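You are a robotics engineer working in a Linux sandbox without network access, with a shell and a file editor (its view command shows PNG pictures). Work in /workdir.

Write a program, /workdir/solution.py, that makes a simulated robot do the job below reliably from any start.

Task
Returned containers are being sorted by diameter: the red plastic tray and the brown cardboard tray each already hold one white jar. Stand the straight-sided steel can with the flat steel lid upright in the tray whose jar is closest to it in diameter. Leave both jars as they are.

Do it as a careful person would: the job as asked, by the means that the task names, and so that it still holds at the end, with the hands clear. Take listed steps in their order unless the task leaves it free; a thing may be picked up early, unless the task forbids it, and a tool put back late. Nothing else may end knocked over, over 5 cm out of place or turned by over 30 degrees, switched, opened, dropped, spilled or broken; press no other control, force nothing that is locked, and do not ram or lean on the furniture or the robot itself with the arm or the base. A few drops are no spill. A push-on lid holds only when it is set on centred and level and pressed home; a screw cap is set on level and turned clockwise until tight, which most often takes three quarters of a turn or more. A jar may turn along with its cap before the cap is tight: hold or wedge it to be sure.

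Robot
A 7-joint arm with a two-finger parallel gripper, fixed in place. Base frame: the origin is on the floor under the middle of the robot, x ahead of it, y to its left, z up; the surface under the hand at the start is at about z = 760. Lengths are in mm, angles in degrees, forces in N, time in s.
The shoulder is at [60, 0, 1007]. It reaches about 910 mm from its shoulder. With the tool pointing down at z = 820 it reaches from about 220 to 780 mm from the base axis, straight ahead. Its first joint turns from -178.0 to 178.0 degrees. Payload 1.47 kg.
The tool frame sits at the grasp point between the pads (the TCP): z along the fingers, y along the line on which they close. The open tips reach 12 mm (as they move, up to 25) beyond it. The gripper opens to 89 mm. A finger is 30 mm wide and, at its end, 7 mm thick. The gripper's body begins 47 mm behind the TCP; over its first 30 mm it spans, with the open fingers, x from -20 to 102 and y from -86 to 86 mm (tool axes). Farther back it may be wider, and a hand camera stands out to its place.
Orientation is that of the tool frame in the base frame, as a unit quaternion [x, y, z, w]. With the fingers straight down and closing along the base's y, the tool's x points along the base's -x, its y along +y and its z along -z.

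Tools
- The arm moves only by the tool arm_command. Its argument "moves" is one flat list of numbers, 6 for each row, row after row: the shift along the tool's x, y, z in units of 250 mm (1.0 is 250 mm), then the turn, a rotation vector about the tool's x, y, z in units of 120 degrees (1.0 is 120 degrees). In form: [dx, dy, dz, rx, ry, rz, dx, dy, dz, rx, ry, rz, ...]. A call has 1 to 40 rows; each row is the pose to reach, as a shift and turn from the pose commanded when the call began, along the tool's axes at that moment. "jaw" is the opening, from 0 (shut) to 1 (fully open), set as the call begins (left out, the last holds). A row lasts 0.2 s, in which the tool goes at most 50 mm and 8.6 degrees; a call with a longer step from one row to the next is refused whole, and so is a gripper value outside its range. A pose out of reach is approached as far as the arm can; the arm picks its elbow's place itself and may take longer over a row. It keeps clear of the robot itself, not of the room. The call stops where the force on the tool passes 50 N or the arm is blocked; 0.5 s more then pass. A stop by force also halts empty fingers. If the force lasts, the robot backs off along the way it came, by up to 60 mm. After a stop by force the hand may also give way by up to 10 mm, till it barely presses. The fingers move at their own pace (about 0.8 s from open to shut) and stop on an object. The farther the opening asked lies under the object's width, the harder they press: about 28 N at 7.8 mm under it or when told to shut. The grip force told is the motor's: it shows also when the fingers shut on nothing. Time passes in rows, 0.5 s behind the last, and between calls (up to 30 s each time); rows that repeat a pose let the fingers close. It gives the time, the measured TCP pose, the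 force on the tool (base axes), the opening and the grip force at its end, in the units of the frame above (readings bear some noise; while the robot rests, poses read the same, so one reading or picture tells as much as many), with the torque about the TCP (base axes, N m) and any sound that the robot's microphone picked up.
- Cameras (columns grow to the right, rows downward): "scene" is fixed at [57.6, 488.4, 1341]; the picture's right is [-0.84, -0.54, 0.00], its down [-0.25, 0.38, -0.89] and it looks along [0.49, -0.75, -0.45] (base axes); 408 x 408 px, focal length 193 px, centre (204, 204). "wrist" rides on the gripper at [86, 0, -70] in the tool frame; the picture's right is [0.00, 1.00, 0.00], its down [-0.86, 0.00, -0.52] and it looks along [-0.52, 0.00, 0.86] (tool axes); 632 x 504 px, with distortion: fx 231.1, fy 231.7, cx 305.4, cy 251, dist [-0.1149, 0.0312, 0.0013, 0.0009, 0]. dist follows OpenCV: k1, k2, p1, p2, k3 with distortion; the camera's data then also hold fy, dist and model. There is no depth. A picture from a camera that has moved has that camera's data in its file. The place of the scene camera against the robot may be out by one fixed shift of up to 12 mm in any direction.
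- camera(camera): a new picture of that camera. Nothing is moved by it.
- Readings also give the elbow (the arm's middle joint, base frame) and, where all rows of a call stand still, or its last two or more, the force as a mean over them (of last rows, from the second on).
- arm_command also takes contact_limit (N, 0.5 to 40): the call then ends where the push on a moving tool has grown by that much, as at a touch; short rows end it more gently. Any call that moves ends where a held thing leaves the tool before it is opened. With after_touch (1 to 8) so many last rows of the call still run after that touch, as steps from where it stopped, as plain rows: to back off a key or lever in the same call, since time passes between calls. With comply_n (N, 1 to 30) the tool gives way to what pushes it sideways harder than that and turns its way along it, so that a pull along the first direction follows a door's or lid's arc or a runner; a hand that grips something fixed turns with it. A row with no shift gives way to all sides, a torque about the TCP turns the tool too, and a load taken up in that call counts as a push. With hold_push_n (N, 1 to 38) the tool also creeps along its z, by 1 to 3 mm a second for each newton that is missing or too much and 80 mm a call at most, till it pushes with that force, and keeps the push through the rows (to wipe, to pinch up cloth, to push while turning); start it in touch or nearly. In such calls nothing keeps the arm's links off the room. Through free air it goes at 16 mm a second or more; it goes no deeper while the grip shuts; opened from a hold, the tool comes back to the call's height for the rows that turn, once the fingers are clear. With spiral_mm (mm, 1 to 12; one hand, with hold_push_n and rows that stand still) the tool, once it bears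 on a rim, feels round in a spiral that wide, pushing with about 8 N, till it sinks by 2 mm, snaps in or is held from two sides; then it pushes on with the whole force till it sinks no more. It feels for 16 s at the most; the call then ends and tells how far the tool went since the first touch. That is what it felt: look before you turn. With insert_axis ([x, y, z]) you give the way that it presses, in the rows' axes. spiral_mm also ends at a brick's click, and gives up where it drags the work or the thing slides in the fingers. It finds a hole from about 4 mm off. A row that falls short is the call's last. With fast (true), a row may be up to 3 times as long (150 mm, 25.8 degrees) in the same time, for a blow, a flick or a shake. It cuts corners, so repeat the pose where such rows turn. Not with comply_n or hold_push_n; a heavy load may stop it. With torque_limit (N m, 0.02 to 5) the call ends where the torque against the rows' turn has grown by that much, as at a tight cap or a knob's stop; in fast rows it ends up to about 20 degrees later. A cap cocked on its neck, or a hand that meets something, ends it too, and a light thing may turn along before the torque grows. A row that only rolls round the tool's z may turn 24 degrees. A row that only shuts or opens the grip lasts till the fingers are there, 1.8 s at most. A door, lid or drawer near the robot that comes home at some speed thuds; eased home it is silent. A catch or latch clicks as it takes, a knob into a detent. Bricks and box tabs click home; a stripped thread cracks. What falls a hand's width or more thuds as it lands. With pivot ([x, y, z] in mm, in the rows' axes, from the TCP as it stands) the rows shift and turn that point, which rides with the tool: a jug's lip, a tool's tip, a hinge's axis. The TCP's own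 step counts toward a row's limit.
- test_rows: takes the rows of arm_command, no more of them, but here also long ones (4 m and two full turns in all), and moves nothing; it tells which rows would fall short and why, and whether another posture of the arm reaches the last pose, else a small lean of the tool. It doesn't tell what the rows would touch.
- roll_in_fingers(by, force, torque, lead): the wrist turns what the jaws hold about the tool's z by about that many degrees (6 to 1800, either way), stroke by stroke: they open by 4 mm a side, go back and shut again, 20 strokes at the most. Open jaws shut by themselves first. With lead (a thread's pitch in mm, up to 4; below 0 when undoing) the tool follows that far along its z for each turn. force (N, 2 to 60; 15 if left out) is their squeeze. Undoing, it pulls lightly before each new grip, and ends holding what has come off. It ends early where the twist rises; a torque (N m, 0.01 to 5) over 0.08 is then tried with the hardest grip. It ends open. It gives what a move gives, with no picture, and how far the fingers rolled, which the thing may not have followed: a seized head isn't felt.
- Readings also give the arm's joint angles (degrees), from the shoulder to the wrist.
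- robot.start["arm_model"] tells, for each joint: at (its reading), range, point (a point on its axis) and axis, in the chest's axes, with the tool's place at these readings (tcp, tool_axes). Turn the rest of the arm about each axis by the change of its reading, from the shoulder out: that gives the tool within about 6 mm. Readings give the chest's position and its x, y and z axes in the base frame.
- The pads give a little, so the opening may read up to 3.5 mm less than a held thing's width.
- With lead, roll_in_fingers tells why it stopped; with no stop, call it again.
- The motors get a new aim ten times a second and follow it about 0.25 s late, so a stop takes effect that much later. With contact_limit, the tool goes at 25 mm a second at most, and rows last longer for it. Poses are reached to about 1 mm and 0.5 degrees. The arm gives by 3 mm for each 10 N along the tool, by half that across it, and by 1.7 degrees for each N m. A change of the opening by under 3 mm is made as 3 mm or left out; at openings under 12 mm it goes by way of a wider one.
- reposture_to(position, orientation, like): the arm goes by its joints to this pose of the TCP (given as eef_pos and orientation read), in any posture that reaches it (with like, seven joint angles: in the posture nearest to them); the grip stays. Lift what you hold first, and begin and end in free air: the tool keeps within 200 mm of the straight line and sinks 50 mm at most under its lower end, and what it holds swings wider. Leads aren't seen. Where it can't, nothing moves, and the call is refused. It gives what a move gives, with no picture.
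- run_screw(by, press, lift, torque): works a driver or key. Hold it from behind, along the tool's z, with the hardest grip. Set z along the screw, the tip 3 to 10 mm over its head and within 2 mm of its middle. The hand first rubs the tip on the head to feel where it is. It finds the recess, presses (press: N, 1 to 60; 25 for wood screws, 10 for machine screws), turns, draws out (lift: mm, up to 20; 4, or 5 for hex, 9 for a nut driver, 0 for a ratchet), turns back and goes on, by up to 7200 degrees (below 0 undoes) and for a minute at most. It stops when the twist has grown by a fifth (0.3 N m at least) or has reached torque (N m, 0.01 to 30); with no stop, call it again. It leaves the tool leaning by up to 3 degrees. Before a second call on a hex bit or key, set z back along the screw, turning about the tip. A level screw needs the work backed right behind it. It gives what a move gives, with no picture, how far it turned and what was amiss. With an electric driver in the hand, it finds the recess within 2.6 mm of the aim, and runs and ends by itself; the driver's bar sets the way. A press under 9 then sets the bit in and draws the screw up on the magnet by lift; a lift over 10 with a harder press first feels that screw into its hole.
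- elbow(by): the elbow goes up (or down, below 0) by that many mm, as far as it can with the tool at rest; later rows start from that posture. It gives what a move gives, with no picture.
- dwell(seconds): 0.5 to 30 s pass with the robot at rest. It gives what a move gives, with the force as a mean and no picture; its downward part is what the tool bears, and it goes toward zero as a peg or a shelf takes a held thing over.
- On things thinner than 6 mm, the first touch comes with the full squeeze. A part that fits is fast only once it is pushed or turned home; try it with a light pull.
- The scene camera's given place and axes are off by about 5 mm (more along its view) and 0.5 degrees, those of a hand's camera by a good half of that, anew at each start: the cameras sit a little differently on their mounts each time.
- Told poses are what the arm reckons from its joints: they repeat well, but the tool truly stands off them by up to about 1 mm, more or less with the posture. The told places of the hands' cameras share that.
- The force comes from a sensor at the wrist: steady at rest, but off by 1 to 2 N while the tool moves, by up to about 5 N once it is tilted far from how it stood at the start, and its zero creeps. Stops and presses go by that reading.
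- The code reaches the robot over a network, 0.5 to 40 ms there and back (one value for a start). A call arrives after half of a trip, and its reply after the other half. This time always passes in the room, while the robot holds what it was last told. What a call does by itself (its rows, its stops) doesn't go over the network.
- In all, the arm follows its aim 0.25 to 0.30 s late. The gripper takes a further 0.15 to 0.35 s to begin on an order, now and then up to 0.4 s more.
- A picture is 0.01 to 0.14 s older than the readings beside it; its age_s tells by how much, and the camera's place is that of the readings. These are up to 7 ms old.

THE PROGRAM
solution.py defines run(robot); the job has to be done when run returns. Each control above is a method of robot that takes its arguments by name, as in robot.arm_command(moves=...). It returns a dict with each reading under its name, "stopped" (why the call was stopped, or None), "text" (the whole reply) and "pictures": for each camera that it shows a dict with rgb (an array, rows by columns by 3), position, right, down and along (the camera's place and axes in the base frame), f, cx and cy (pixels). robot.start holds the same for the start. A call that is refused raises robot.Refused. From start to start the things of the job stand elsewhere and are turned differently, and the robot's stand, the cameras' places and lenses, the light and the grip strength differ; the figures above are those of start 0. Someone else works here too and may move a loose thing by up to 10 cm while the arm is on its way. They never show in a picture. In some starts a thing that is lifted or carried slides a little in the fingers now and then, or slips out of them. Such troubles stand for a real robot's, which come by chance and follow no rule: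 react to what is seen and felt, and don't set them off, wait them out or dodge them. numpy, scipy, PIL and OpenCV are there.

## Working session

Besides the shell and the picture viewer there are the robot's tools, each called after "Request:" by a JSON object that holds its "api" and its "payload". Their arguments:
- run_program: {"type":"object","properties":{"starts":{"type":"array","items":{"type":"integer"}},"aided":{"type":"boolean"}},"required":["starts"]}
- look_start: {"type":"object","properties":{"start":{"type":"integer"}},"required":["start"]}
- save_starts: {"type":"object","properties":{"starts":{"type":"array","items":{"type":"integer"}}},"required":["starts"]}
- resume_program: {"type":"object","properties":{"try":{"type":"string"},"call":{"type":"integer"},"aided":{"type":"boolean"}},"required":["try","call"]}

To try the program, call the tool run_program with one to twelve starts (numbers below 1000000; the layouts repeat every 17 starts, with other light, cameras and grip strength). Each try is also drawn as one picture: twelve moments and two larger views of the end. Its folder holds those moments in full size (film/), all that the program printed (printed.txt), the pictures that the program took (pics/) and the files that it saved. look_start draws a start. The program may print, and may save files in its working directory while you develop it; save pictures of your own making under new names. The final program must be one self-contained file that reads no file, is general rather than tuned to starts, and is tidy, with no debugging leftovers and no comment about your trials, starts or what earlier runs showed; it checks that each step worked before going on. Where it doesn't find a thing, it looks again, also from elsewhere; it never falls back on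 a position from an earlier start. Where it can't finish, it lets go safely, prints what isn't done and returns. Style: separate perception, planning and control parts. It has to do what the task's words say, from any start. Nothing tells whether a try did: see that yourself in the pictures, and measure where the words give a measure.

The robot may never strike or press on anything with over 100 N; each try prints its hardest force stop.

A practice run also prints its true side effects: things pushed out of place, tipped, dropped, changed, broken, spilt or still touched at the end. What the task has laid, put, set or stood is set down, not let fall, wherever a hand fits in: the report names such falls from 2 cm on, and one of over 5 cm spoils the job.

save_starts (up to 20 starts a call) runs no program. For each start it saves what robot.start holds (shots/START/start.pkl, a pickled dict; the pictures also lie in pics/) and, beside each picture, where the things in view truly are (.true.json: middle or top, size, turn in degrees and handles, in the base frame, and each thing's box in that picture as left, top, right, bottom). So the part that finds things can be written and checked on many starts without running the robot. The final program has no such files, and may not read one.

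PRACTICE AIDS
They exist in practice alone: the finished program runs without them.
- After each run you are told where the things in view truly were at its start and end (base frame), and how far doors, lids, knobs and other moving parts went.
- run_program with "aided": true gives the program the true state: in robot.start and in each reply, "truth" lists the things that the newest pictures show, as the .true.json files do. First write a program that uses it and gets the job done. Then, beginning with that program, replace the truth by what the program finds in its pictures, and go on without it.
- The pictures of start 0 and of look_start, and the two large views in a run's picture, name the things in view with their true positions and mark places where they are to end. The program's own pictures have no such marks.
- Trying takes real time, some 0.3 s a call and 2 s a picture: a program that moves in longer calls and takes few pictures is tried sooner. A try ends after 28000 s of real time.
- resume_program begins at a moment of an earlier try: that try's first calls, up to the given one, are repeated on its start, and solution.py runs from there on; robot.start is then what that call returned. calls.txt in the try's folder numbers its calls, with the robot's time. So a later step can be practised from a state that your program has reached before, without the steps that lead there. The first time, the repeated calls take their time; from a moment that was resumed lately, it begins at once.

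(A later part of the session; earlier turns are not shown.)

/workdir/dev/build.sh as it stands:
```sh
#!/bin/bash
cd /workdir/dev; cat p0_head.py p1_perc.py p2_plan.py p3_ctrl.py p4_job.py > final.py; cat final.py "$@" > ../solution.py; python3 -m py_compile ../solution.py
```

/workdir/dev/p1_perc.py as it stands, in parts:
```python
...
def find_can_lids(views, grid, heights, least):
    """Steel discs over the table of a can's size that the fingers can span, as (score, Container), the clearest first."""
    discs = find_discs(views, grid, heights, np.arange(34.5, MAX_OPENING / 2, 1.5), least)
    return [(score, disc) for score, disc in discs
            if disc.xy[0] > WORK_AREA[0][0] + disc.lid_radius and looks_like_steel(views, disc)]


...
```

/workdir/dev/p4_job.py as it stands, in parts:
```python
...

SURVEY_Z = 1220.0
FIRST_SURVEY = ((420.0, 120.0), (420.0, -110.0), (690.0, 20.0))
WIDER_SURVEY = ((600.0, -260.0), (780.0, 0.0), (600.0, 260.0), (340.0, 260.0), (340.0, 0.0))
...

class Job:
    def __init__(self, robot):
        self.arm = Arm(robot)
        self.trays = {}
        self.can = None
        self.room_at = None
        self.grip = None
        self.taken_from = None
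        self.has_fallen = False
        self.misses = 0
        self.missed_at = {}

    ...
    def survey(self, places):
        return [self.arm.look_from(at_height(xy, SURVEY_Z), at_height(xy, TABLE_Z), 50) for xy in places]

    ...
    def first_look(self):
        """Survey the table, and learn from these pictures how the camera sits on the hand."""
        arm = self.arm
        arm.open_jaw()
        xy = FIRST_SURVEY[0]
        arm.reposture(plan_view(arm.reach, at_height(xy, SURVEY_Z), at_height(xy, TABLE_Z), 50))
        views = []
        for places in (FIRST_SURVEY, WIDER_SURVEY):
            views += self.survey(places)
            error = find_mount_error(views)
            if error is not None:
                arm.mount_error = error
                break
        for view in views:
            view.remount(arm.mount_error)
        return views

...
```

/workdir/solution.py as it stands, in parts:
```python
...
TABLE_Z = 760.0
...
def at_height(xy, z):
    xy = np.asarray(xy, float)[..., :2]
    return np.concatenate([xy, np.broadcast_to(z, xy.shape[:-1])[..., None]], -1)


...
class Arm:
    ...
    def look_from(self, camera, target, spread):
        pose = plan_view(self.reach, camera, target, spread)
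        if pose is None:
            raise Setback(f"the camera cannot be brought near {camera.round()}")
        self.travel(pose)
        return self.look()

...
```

```bash
cd /workdir/dev && python3 - <<'E'
import re
p='p4_job.py'; s=open(p).read()
s=s.replace('''class Job:
    def __init__''','''class Job:
    """The steps of the job, each checked, with what is known of the table so far."""

    def __init__''')
s=s.replace('''SURVEY_Z = 1220.0
''','''SURVEY_Z = 1220.0                                # camera height for overviews
SURVEY_SPREAD = 50.0                             # the fingers stay clear of that much table under the camera
''')
s=s.replace('''        return [self.arm.look_from(at_height(xy, SURVEY_Z), at_height(xy, TABLE_Z), 50) for xy in places]''','''        return [self.arm.look_from(at_height(xy, SURVEY_Z), at_height(xy, TABLE_Z), SURVEY_SPREAD) for xy in places]''')
s=s.replace('''at_height(xy, TABLE_Z), 50))''','''at_height(xy, TABLE_Z), SURVEY_SPREAD))''')
open(p,'w').write(s)
p='p1_perc.py'; s=open(p).read()
s=s.replace('''"""Steel discs over the table of a can's size that the fingers can span, as (score, Container), the clearest first."""''','''"""Steel discs of a can's size that the fingers can span, as (score, Container), the clearest first."""''')
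open(p,'w').write(s)
E
./build.sh
awk 'length>120{print FILENAME": "FNR": "length}' /workdir/solution.py
python3 - <<'E'
import ast,re
src=open('/workdir/solution.py').read()
t=ast.parse(src)
names=set()
for n in ast.walk(t):
    if isinstance(n,(ast.FunctionDef,ast.ClassDef)): names.add(n.name)
    if isinstance(n,(ast.Import,ast.ImportFrom)):
        for a in n.names: names.add(a.asname or a.name)
for n in t.body:
    if isinstance(n,ast.Assign):
        for x in n.targets:
            if isinstance(x,ast.Name): names.add(x.id)
for n in ast.walk(t):
    if isinstance(n,ast.Attribute) and isinstance(n.ctx,ast.Store): names.add(n.attr)
print([n for n in names if len(re.findall(r'\b'+n+r'\b',src))<2])
E
grep -n -i -E "truth|open\(|pickle|debug|devlog|start [0-9]|imwrite|np\.save" /workdir/solution.py; python3 -m pyflakes /workdir/solution.py 2>&1 | head; python3 -c "import sys; sys.path.insert(0,'/workdir'); import solution; print('ok')"; md5sum /workdir/solution.py
```

```text
['run']
python3.13: No module named pyflakes
ok
48fb4632a1feb88e7df75f6744ae6f44  /workdir/solution.py
```

Request:
{"api": "run_program", "payload": {"starts": [301,302,303,304,305,306,307,308,309,310,311,312], "aided": false}}

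```text
start 301: the program ran to its end; ended at 88 s after 50 calls; force stops 0; side effects: none; picture: runs/013_start301/film.png
truly, at the start (base frame, mm): spare wash pot middle [297.0, 162.0, 815.0], turned -118.0 degrees; pot lid middle [297.0, 162.0, 866.0], turned -118.0 degrees; taped weight middle [350.0, 430.0, 844.0], turned 143.0 degrees; glass sheet middle [350.0, 478.0, 772.0], turned 92.0 degrees; glass sheet middle [350.0, 470.0, 764.0], turned 92.0 degrees; taped weight middle [690.0, 400.0, 836.0], turned 144.0 degrees
truly, at the end (base frame, mm): spare wash pot middle [887.0, 161.0, 819.0], turned 128.0 degrees; card tray top [850.0, 163.0, 764.0], turned -86.0 degrees; jar lid middle [780.0, 153.0, 873.0], turned -86.0 degrees; pot lid middle [887.0, 161.0, 870.0], turned 128.0 degrees; reagent jar middle [780.0, 153.0, 820.0], turned -86.0 degrees; taped weight middle [690.0, 400.0, 836.0], turned 144.0 degrees; card tray middle [850.0, 163.0, 810.0], turned -86.0 degrees; glass sheet middle [690.0, 440.0, 764.0], turned 92.0 degrees; webbing bundle middle [690.0, -57.0, 824.0], turned 179.0 degrees; steel ruler middle [1100.0, 480.0, 811.0], turned 90.0 degrees; webbing bundle middle [801.0, -130.0, 864.0], turned 89.0 degrees; webbing bundle middle [690.0, -130.0, 864.0], turned 91.0 degrees
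Done: the can (72 mm) stands in the cardboard tray; jars: 90 mm in the red tray, 73 mm in the cardboard tray.

start 302: the program ran to its end; ended at 86 s after 48 calls; force stops 0; side effects: none; picture: runs/013_start302/film.png
truly, at the start (base frame, mm): spare wash pot middle [302.0, 73.0, 815.0], turned 167.0 degrees; card tray top [779.0, 76.0, 764.0], turned -89.0 degrees; jar lid middle [340.0, -250.0, 853.0], turned 90.0 degrees; webbing bundle middle [579.0, -230.0, 864.0], turned 92.0 degrees; trim jar middle [340.0, -250.0, 810.0], turned 90.0 degrees; reject tray middle [340.0, -250.0, 790.0], turned 90.0 degrees; webbing bundle middle [579.0, -230.0, 784.0], turned 90.0 degrees; webbing bundle middle [690.0, -230.0, 864.0], turned 91.0 degrees; webbing bundle middle [549.0, -535.0, 864.0], turned 88.0 degrees; webbing bundle middle [690.0, -303.0, 824.0], turned 178.0 degrees; webbing bundle middle [690.0, -230.0, 824.0], turned -179.0 degrees; sample crate middle [690.0, -230.0, 822.0], turned 90.0 degrees; webbing bundle middle [660.0, -465.0, 824.0], turned 179.0 degrees; webbing bundle middle [690.0, -157.0, 824.0], turned 179.0 degrees; webbing bundle middle [690.0, -230.0, 784.0], turned 92.0 degrees; webbing bundle middle [549.0, -535.0, 784.0], turned 92.0 degrees
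truly, at the end (base frame, mm): spare wash pot middle [831.0, 78.0, 819.0], turned -94.0 degrees; card tray top [779.0, 76.0, 764.0], turned -89.0 degrees; jar lid middle [709.0, 70.0, 873.0], turned -89.0 degrees; pot lid middle [831.0, 78.0, 870.0], turned -94.0 degrees; taped weight middle [690.0, 300.0, 836.0], turned 144.0 degrees; reagent jar middle [709.0, 70.0, 820.0], turned -89.0 degrees; card tray middle [779.0, 76.0, 810.0], turned -89.0 degrees; glass sheet middle [690.0, 340.0, 764.0], turned 92.0 degrees; webbing bundle middle [690.0, -157.0, 824.0], turned 179.0 degrees; taped weight middle [350.0, 330.0, 844.0], turned 143.0 degrees
Done: the can (73 mm) stands in the cardboard tray; jars: 91 mm in the red tray, 72 mm in the cardboard tray.

start 303: the program ran to its end; ended at 103 s after 48 calls; force stops 0; side effects: none; picture: runs/013_start303/film.png
truly, at the start (base frame, mm): spare wash pot middle [270.0, -46.0, 815.0], turned -62.0 degrees; card tray top [750.0, 15.0, 764.0], turned 90.0 degrees; pot lid middle [270.0, -46.0, 866.0], turned -62.0 degrees; jar lid middle [340.0, -250.0, 853.0], turned 90.0 degrees; webbing bundle middle [579.0, -230.0, 864.0], turned 92.0 degrees; trim jar middle [340.0, -250.0, 810.0], turned 90.0 degrees; reject tray middle [340.0, -250.0, 790.0], turned 90.0 degrees; webbing bundle middle [579.0, -230.0, 784.0], turned 90.0 degrees; webbing bundle middle [690.0, -157.0, 824.0], turned 179.0 degrees; webbing bundle middle [690.0, -230.0, 864.0], turned 91.0 degrees; webbing bundle middle [690.0, -230.0, 824.0], turned -179.0 degrees; taped weight middle [350.0, 330.0, 844.0], turned 143.0 degrees; sample crate middle [690.0, -230.0, 822.0], turned 90.0 degrees; card tray middle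 [750.0, 15.0, 810.0], turned 90.0 degrees; webbing bundle middle [690.0, -230.0, 784.0], turned 92.0 degrees
truly, at the end (base frame, mm): spare wash pot middle [703.0, 14.0, 819.0], turned 72.0 degrees; card tray top [750.0, 15.0, 764.0], turned 90.0 degrees; pot lid middle [703.0, 14.0, 870.0], turned 72.0 degrees; jar lid middle [820.0, 20.0, 873.0], turned 90.0 degrees; card tray middle [750.0, 15.0, 810.0], turned 90.0 degrees; reagent jar middle [820.0, 20.0, 820.0], turned 90.0 degrees; webbing bundle middle [690.0, -157.0, 824.0], turned 179.0 degrees; taped weight middle [690.0, 300.0, 836.0], turned 144.0 degrees; webbing bundle middle [690.0, -230.0, 864.0], turned 91.0 degrees; webbing bundle middle [579.0, -230.0, 864.0], turned 92.0 degrees; webbing bundle middle [690.0, -230.0, 824.0], turned -179.0 degrees; webbing bundle middle [801.0, -230.0, 864.0], turned 89.0 degrees; sample crate middle [690.0, -230.0, 822.0], turned 90.0 degrees; glass sheet middle [690.0, 340.0, 764.0], turned 92.0 degrees; webbing bundle middle [579.0, -230.0, 784.0], turned 90.0 degrees; webbing bundle middle [690.0, -303.0, 824.0], turned 178.0 degrees
Done: the can (73 mm) stands in the cardboard tray; jars: 91 mm in the red tray, 72 mm in the cardboard tray.

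start 304: the program ran to its end; ended at 82 s after 48 calls; force stops 0; side effects: none; picture: runs/013_start304/film.png
truly, at the start (base frame, mm): spare wash pot middle [375.0, 75.0, 815.0], turned -42.0 degrees; jar lid middle [340.0, -250.0, 853.0], turned 90.0 degrees; webbing bundle middle [579.0, -230.0, 864.0], turned 92.0 degrees; trim jar middle [340.0, -250.0, 810.0], turned 90.0 degrees; reject tray middle [340.0, -250.0, 790.0], turned 90.0 degrees; webbing bundle middle [579.0, -230.0, 784.0], turned 90.0 degrees; webbing bundle middle [690.0, -230.0, 864.0], turned 91.0 degrees; webbing bundle middle [690.0, -303.0, 824.0], turned 178.0 degrees; webbing bundle middle [690.0, -230.0, 824.0], turned -179.0 degrees; webbing bundle middle [549.0, -535.0, 864.0], turned 88.0 degrees; sample crate middle [690.0, -230.0, 822.0], turned 90.0 degrees; webbing bundle middle [690.0, -157.0, 824.0], turned 179.0 degrees; webbing bundle middle [690.0, -230.0, 784.0], turned 92.0 degrees; webbing bundle middle [660.0, -465.0, 824.0], turned 179.0 degrees; webbing bundle middle [549.0, -535.0, 784.0], turned 92.0 degrees; webbing bundle middle [660.0, -535.0, 864.0], turned 91.0 degrees
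truly, at the end (base frame, mm): spare wash pot middle [609.0, 47.0, 819.0], turned -50.0 degrees; card tray top [649.0, 51.0, 764.0], turned 98.0 degrees; pot lid middle [609.0, 47.0, 870.0], turned -50.0 degrees; jar lid middle [718.0, 65.0, 873.0], turned 98.0 degrees; card tray middle [649.0, 51.0, 810.0], turned 98.0 degrees; reagent jar middle [718.0, 65.0, 820.0], turned 98.0 degrees; taped weight middle [690.0, 300.0, 836.0], turned 144.0 degrees; webbing bundle middle [690.0, -157.0, 824.0], turned 179.0 degrees; webbing bundle middle [579.0, -230.0, 864.0], turned 92.0 degrees; taped weight middle [350.0, 330.0, 844.0], turned 143.0 degrees; glass sheet middle [690.0, 340.0, 764.0], turned 92.0 degrees; webbing bundle middle [690.0, -230.0, 864.0], turned 91.0 degrees; webbing bundle middle [690.0, -230.0, 824.0], turned -179.0 degrees; sample crate middle [690.0, -230.0, 822.0], turned 90.0 degrees; glass sheet middle [350.0, 370.0, 764.0], turned 92.0 degrees; glass sheet middle [350.0, 378.0, 772.0], turned 92.0 degrees
Done: the can (73 mm) stands in the cardboard tray; jars: 91 mm in the red tray, 73 mm in the cardboard tray.

start 305: the program ran to its end; ended at 79 s after 46 calls; force stops 0; side effects: none; picture: runs/013_start305/film.png
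truly, at the start (base frame, mm): spare wash pot middle [508.0, 53.0, 815.0], turned 175.0 degrees; card tray top [750.0, 15.0, 764.0], turned 90.0 degrees; jar lid middle [340.0, -250.0, 853.0], turned 90.0 degrees; webbing bundle middle [579.0, -230.0, 864.0], turned 92.0 degrees; trim jar middle [340.0, -250.0, 810.0], turned 90.0 degrees; pot lid middle [508.0, 53.0, 866.0], turned 175.0 degrees; reject tray middle [340.0, -250.0, 790.0], turned 90.0 degrees; webbing bundle middle [579.0, -230.0, 784.0], turned 90.0 degrees; webbing bundle middle [690.0, -230.0, 864.0], turned 91.0 degrees; webbing bundle middle [690.0, -157.0, 824.0], turned 179.0 degrees; webbing bundle middle [690.0, -230.0, 824.0], turned -179.0 degrees; sample crate middle [690.0, -230.0, 822.0], turned 90.0 degrees; webbing bundle middle [690.0, -303.0, 824.0], turned 178.0 degrees; webbing bundle middle [690.0, -230.0, 784.0], turned 92.0 degrees; webbing bundle middle [801.0, -230.0, 864.0], turned 89.0 degrees; webbing bundle middle [549.0, -535.0, 864.0], turned 88.0 degrees
truly, at the end (base frame, mm): spare wash pot middle [700.0, 15.0, 819.0], turned 170.0 degrees; card tray top [750.0, 15.0, 764.0], turned 90.0 degrees; pot lid middle [700.0, 15.0, 870.0], turned 170.0 degrees; jar lid middle [820.0, 20.0, 873.0], turned 90.0 degrees; card tray middle [750.0, 15.0, 810.0], turned 90.0 degrees; reagent jar middle [820.0, 20.0, 820.0], turned 90.0 degrees; webbing bundle middle [690.0, -157.0, 824.0], turned 179.0 degrees; taped weight middle [690.0, 300.0, 836.0], turned 144.0 degrees; webbing bundle middle [690.0, -230.0, 864.0], turned 91.0 degrees; webbing bundle middle [579.0, -230.0, 864.0], turned 92.0 degrees; webbing bundle middle [690.0, -230.0, 824.0], turned -179.0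 degrees; webbing bundle middle [801.0, -230.0, 864.0], turned 89.0 degrees; glass sheet middle [690.0, 340.0, 764.0], turned 92.0 degrees; sample crate middle [690.0, -230.0, 822.0], turned 90.0 degrees; webbing bundle middle [690.0, -303.0, 824.0], turned 178.0 degrees; taped weight middle [350.0, 330.0, 844.0], turned 143.0 degrees
Done: the can (72 mm) stands in the cardboard tray; jars: 90 mm in the red tray, 73 mm in the cardboard tray.

start 306: the program ran to its end; ended at 87 s after 51 calls; force stops 0; side effects: none; picture: runs/013_start306/film.png
truly, at the start (base frame, mm): spare wash pot middle [490.0, 174.0, 815.0], turned 133.0 degrees; jar lid middle [340.0, -200.0, 853.0], turned 90.0 degrees; webbing bundle middle [579.0, -180.0, 864.0], turned 92.0 degrees; trim jar middle [340.0, -200.0, 810.0], turned 90.0 degrees; reject tray middle [340.0, -200.0, 790.0], turned 90.0 degrees; webbing bundle middle [579.0, -180.0, 784.0], turned 90.0 degrees; webbing bundle middle [690.0, -180.0, 864.0], turned 91.0 degrees; webbing bundle middle [690.0, -180.0, 824.0], turned -179.0 degrees; webbing bundle middle [690.0, -107.0, 824.0], turned 179.0 degrees; webbing bundle middle [690.0, -253.0, 824.0], turned 178.0 degrees; sample crate middle [690.0, -180.0, 822.0], turned 90.0 degrees; webbing bundle middle [690.0, -180.0, 784.0], turned 92.0 degrees; pot lid middle [490.0, 174.0, 866.0], turned 133.0 degrees; webbing bundle middle [549.0, -485.0, 864.0], turned 88.0 degrees; webbing bundle middle [660.0, -415.0, 824.0], turned 179.0 degrees; webbing bundle middle [801.0, -180.0, 864.0], turned 89.0 degrees
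truly, at the end (base frame, mm): spare wash pot middle [705.0, 107.0, 819.0], turned 120.0 degrees; pot lid middle [705.0, 107.0, 870.0], turned 120.0 degrees; jar lid middle [816.0, 103.0, 873.0], turned 86.0 degrees; card tray middle [746.0, 102.0, 810.0], turned 86.0 degrees; reagent jar middle [816.0, 103.0, 820.0], turned 86.0 degrees; taped weight middle [690.0, 350.0, 836.0], turned 144.0 degrees; webbing bundle middle [690.0, -107.0, 824.0], turned 179.0 degrees; glass sheet middle [690.0, 390.0, 764.0], turned 92.0 degrees; webbing bundle middle [690.0, -180.0, 864.0], turned 91.0 degrees; webbing bundle middle [579.0, -180.0, 864.0], turned 92.0 degrees; webbing bundle middle [801.0, -180.0, 864.0], turned 89.0 degrees; webbing bundle middle [690.0, -180.0, 824.0], turned -179.0 degrees; sample crate middle [690.0, -180.0, 822.0], turned 90.0 degrees
Done: the can (73 mm) stands in the cardboard tray; jars: 90 mm in the red tray, 72 mm in the cardboard tray.

start 307: the program ran to its end; ended at 86 s after 48 calls; force stops 0; side effects: none; picture: runs/013_start307/film.png
truly, at the start (base frame, mm): spare wash pot middle [430.0, 49.0, 815.0], turned 96.0 degrees; pot lid middle [430.0, 49.0, 866.0], turned 96.0 degrees; jar lid middle [390.0, -250.0, 853.0], turned 90.0 degrees; webbing bundle middle [629.0, -230.0, 864.0], turned 92.0 degrees; trim jar middle [390.0, -250.0, 810.0], turned 90.0 degrees; reject tray middle [390.0, -250.0, 790.0], turned 90.0 degrees; webbing bundle middle [629.0, -230.0, 784.0], turned 90.0 degrees; webbing bundle middle [740.0, -157.0, 824.0], turned 179.0 degrees; webbing bundle middle [740.0, -230.0, 864.0], turned 91.0 degrees; webbing bundle middle [740.0, -230.0, 824.0], turned -179.0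 degrees; sample crate middle [740.0, -230.0, 822.0], turned 90.0 degrees; webbing bundle middle [740.0, -230.0, 784.0], turned 92.0 degrees; webbing bundle middle [740.0, -303.0, 824.0], turned 178.0 degrees; card tray middle [800.0, 15.0, 810.0], turned 90.0 degrees; webbing bundle middle [851.0, -230.0, 864.0], turned 89.0 degrees; jar lid middle [870.0, 20.0, 873.0], turned 90.0 degrees
truly, at the end (base frame, mm): spare wash pot middle [763.0, 15.0, 819.0], turned 90.0 degrees; pot lid middle [763.0, 15.0, 870.0], turned 90.0 degrees; jar lid middle [870.0, 20.0, 873.0], turned 90.0 degrees; card tray middle [800.0, 15.0, 810.0], turned 90.0 degrees; reagent jar middle [870.0, 20.0, 820.0], turned 90.0 degrees; webbing bundle middle [740.0, -157.0, 824.0], turned 179.0 degrees; taped weight middle [740.0, 300.0, 836.0], turned 144.0 degrees; webbing bundle middle [740.0, -230.0, 864.0], turned 91.0 degrees; webbing bundle middle [629.0, -230.0, 864.0], turned 92.0 degrees; webbing bundle middle [740.0, -230.0, 824.0], turned -179.0 degrees; webbing bundle middle [851.0, -230.0, 864.0], turned 89.0 degrees; sample crate middle [740.0, -230.0, 822.0], turned 90.0 degrees; glass sheet middle [740.0, 340.0, 764.0], turned 92.0 degrees; webbing bundle middle [740.0, -303.0, 824.0], turned 178.0 degrees; taped weight middle [400.0, 330.0, 844.0], turned 143.0 degrees
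Done: the can (74 mm) stands in the cardboard tray; jars: 91 mm in the red tray, 73 mm in the cardboard tray.

start 308: the program ran to its end; ended at 95 s after 53 calls; force stops 0; side effects: none; picture: runs/013_start308/film.png
truly, at the start (base frame, mm): spare wash pot middle [378.0, 152.0, 815.0], turned 126.0 degrees; card tray top [750.0, 65.0, 764.0], turned 90.0 degrees; taped weight middle [350.0, 380.0, 844.0], turned 143.0 degrees; pot lid middle [378.0, 152.0, 866.0], turned 126.0 degrees; glass sheet middle [350.0, 428.0, 772.0], turned 92.0 degrees; glass sheet middle [350.0, 420.0, 764.0], turned 92.0 degrees; taped weight middle [690.0, 350.0, 836.0], turned 144.0 degrees; glass sheet middle [690.0, 390.0, 764.0], turned 92.0 degrees
truly, at the end (base frame, mm): spare wash pot middle [709.0, 66.0, 819.0], turned 107.0 degrees; pot lid middle [709.0, 66.0, 870.0], turned 107.0 degrees; jar lid middle [820.0, 70.0, 873.0], turned 90.0 degrees; card tray middle [750.0, 65.0, 810.0], turned 90.0 degrees; reagent jar middle [820.0, 70.0, 820.0], turned 90.0 degrees; webbing bundle middle [690.0, -107.0, 824.0], turned 179.0 degrees; taped weight middle [690.0, 350.0, 836.0], turned 144.0 degrees; webbing bundle middle [690.0, -180.0, 864.0], turned 91.0 degrees; webbing bundle middle [801.0, -180.0, 864.0], turned 89.0 degrees; webbing bundle middle [579.0, -180.0, 864.0], turned 92.0 degrees; webbing bundle middle [690.0, -180.0, 824.0], turned -179.0 degrees; sample crate middle [690.0, -180.0, 822.0], turned 90.0 degrees; glass sheet middle [690.0, 390.0, 764.0], turned 92.0 degrees; webbing bundle middle [690.0, -253.0, 824.0], turned 178.0 degrees
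Done: the can (72 mm) stands in the cardboard tray; jars: 91 mm in the red tray, 73 mm in the cardboard tray.

start 309: the program ran to its end; ended at 89 s after 49 calls; force stops 0; side effects: none; picture: runs/013_start309/film.png
truly, at the start (base frame, mm): spare wash pot middle [329.0, 116.0, 815.0], turned -72.0 degrees; card tray top [837.0, 108.0, 764.0], turned -104.0 degrees; taped weight middle [400.0, 380.0, 844.0], turned 143.0 degrees; glass sheet middle [400.0, 428.0, 772.0], turned 92.0 degrees; glass sheet middle [400.0, 420.0, 764.0], turned 92.0 degrees; pot lid middle [329.0, 116.0, 866.0], turned -72.0 degrees
truly, at the end (base frame, mm): spare wash pot middle [877.0, 98.0, 819.0], turned -178.0 degrees; card tray top [837.0, 108.0, 764.0], turned -104.0 degrees; jar lid middle [768.0, 120.0, 873.0], turned -104.0 degrees; pot lid middle [877.0, 98.0, 870.0], turned -178.0 degrees; taped weight middle [740.0, 350.0, 836.0], turned 144.0 degrees; reagent jar middle [768.0, 120.0, 820.0], turned -104.0 degrees; card tray middle [837.0, 108.0, 810.0], turned -104.0 degrees; glass sheet middle [740.0, 390.0, 764.0], turned 92.0 degrees; webbing bundle middle [740.0, -107.0, 824.0], turned 179.0 degrees; steel ruler middle [1150.0, 430.0, 811.0], turned 90.0 degrees; webbing bundle middle [851.0, -180.0, 864.0], turned 89.0 degrees; webbing bundle middle [740.0, -180.0, 864.0], turned 91.0 degrees
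Done: the can (72 mm) stands in the cardboard tray; jars: 91 mm in the red tray, 73 mm in the cardboard tray.

start 310: the program ran to its end; ended at 87 s after 51 calls; force stops 0; side effects: none; picture: runs/013_start310/film.png
truly, at the start (base frame, mm): spare wash pot middle [442.0, 156.0, 815.0], turned -4.0 degrees; card tray top [638.0, 105.0, 764.0], turned 83.0 degrees; pot lid middle [442.0, 156.0, 866.0], turned -4.0 degrees; webbing bundle middle [579.0, -180.0, 864.0], turned 92.0 degrees; jar lid middle [708.0, 102.0, 873.0], turned 83.0 degrees; card tray middle [638.0, 105.0, 810.0], turned 83.0 degrees; webbing bundle middle [690.0, -107.0, 824.0], turned 179.0 degrees; reagent jar middle [708.0, 102.0, 820.0], turned 83.0 degrees; webbing bundle middle [690.0, -180.0, 864.0], turned 91.0 degrees; webbing bundle middle [579.0, -180.0, 784.0], turned 90.0 degrees; jar lid middle [340.0, -200.0, 853.0], turned 90.0 degrees; webbing bundle middle [690.0, -180.0, 824.0], turned -179.0 degrees; sample crate middle [690.0, -180.0, 822.0], turned 90.0 degrees; trim jar middle [340.0, -200.0, 810.0], turned 90.0 degrees; webbing bundle middle [690.0, -180.0, 784.0], turned 92.0 degrees; reject tray middle [340.0, -200.0, 790.0], turned 90.0 degrees
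truly, at the end (base frame, mm): spare wash pot middle [594.0, 113.0, 819.0], turned -15.0 degrees; pot lid middle [594.0, 113.0, 870.0], turned -15.0 degrees; jar lid middle [708.0, 102.0, 873.0], turned 83.0 degrees; card tray middle [638.0, 105.0, 810.0], turned 83.0 degrees; reagent jar middle [708.0, 102.0, 820.0], turned 83.0 degrees; taped weight middle [690.0, 350.0, 836.0], turned 144.0 degrees; taped weight middle [350.0, 380.0, 844.0], turned 143.0 degrees; webbing bundle middle [690.0, -107.0, 824.0], turned 179.0 degrees; webbing bundle middle [579.0, -180.0, 864.0], turned 92.0 degrees; glass sheet middle [690.0, 390.0, 764.0], turned 92.0 degrees; webbing bundle middle [690.0, -180.0, 864.0], turned 91.0 degrees; glass sheet middle [350.0, 428.0, 772.0], turned 92.0 degrees; glass sheet middle [350.0, 420.0, 764.0], turned 92.0 degrees; webbing bundle middle [690.0, -180.0, 824.0], turned -179.0 degrees; sample crate middle [690.0, -180.0, 822.0], turned 90.0 degrees; jar lid middle [340.0, -200.0, 853.0], turned 90.0 degrees
Done: the can (73 mm) stands in the cardboard tray; jars: 91 mm in the red tray, 73 mm in the cardboard tray.

start 311: the program ran to its end; ended at 100 s after 56 calls; force stops 0; side effects: none; picture: runs/013_start311/film.png
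truly, at the start (base frame, mm): spare wash pot middle [311.0, 127.0, 815.0], turned 170.0 degrees; card tray top [715.0, 106.0, 764.0], turned 98.0 degrees; taped weight middle [350.0, 380.0, 844.0], turned 143.0 degrees; pot lid middle [311.0, 127.0, 866.0], turned 170.0 degrees; taped weight middle [690.0, 350.0, 836.0], turned 144.0 degrees; glass sheet middle [350.0, 428.0, 772.0], turned 92.0 degrees; glass sheet middle [350.0, 420.0, 764.0], turned 92.0 degrees; glass sheet middle [690.0, 390.0, 764.0], turned 92.0 degrees; card tray middle [715.0, 106.0, 810.0], turned 98.0 degrees; jar lid middle [784.0, 121.0, 873.0], turned 98.0 degrees; reagent jar middle [784.0, 121.0, 820.0], turned 98.0 degrees
truly, at the end (base frame, mm): spare wash pot middle [669.0, 100.0, 819.0], turned 153.0 degrees; card tray top [715.0, 106.0, 764.0], turned 98.0 degrees; pot lid middle [669.0, 100.0, 870.0], turned 153.0 degrees; jar lid middle [784.0, 121.0, 873.0], turned 98.0 degrees; card tray middle [715.0, 106.0, 810.0], turned 98.0 degrees; reagent jar middle [784.0, 121.0, 820.0], turned 98.0 degrees; taped weight middle [690.0, 350.0, 836.0], turned 144.0 degrees; webbing bundle middle [690.0, -107.0, 824.0], turned 179.0 degrees; webbing bundle middle [579.0, -180.0, 864.0], turned 92.0 degrees; glass sheet middle [690.0, 390.0, 764.0], turned 92.0 degrees; webbing bundle middle [690.0, -180.0, 864.0], turned 91.0 degrees; webbing bundle middle [690.0, -180.0, 824.0], turned -179.0 degrees; taped weight middle [350.0, 380.0, 844.0], turned 143.0 degrees; sample crate middle [690.0, -180.0, 822.0], turned 90.0 degrees; webbing bundle middle [801.0, -180.0, 864.0], turned 89.0 degrees
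Done: the can (73 mm) stands in the cardboard tray; jars: 91 mm in the red tray, 72 mm in the cardboard tray.

start 312: the program ran to its end; ended at 82 s after 47 calls; force stops 0; side effects: none; picture: runs/013_start312/film.png
truly, at the start (base frame, mm): spare wash pot middle [543.0, 71.0, 815.0], turned -98.0 degrees; card tray top [783.0, 130.0, 764.0], turned 87.0 degrees; pot lid middle [543.0, 71.0, 866.0], turned -98.0 degrees; jar lid middle [390.0, -200.0, 853.0], turned 90.0 degrees; trim jar middle [390.0, -200.0, 810.0], turned 90.0 degrees; reject tray middle [390.0, -200.0, 790.0], turned 90.0 degrees; webbing bundle middle [629.0, -180.0, 864.0], turned 92.0 degrees; webbing bundle middle [629.0, -180.0, 784.0], turned 90.0 degrees; webbing bundle middle [740.0, -107.0, 824.0], turned 179.0 degrees; webbing bundle middle [740.0, -180.0, 864.0], turned 91.0 degrees; webbing bundle middle [740.0, -180.0, 824.0], turned -179.0 degrees; taped weight middle [400.0, 380.0, 844.0], turned 143.0 degrees; sample crate middle [740.0, -180.0, 822.0], turned 90.0 degrees
truly, at the end (base frame, mm): spare wash pot middle [734.0, 131.0, 819.0], turned -94.0 degrees; card tray top [783.0, 130.0, 764.0], turned 87.0 degrees; pot lid middle [734.0, 131.0, 870.0], turned -94.0 degrees; taped weight middle [740.0, 350.0, 836.0], turned 144.0 degrees; jar lid middle [853.0, 132.0, 873.0], turned 87.0 degrees; card tray middle [783.0, 130.0, 810.0], turned 87.0 degrees; glass sheet middle [740.0, 390.0, 764.0], turned 92.0 degrees; taped weight middle [400.0, 380.0, 844.0], turned 143.0 degrees; reagent jar middle [853.0, 132.0, 820.0], turned 87.0 degrees; glass sheet middle [400.0, 428.0, 772.0], turned 92.0 degrees; glass sheet middle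 [400.0, 420.0, 764.0], turned 92.0 degrees; webbing bundle middle [740.0, -107.0, 824.0], turned 179.0 degrees; webbing bundle middle [629.0, -180.0, 864.0], turned 92.0 degrees
Done: the can (72 mm) stands in the cardboard tray; jars: 91 mm in the red tray, 73 mm in the cardboard tray.
```

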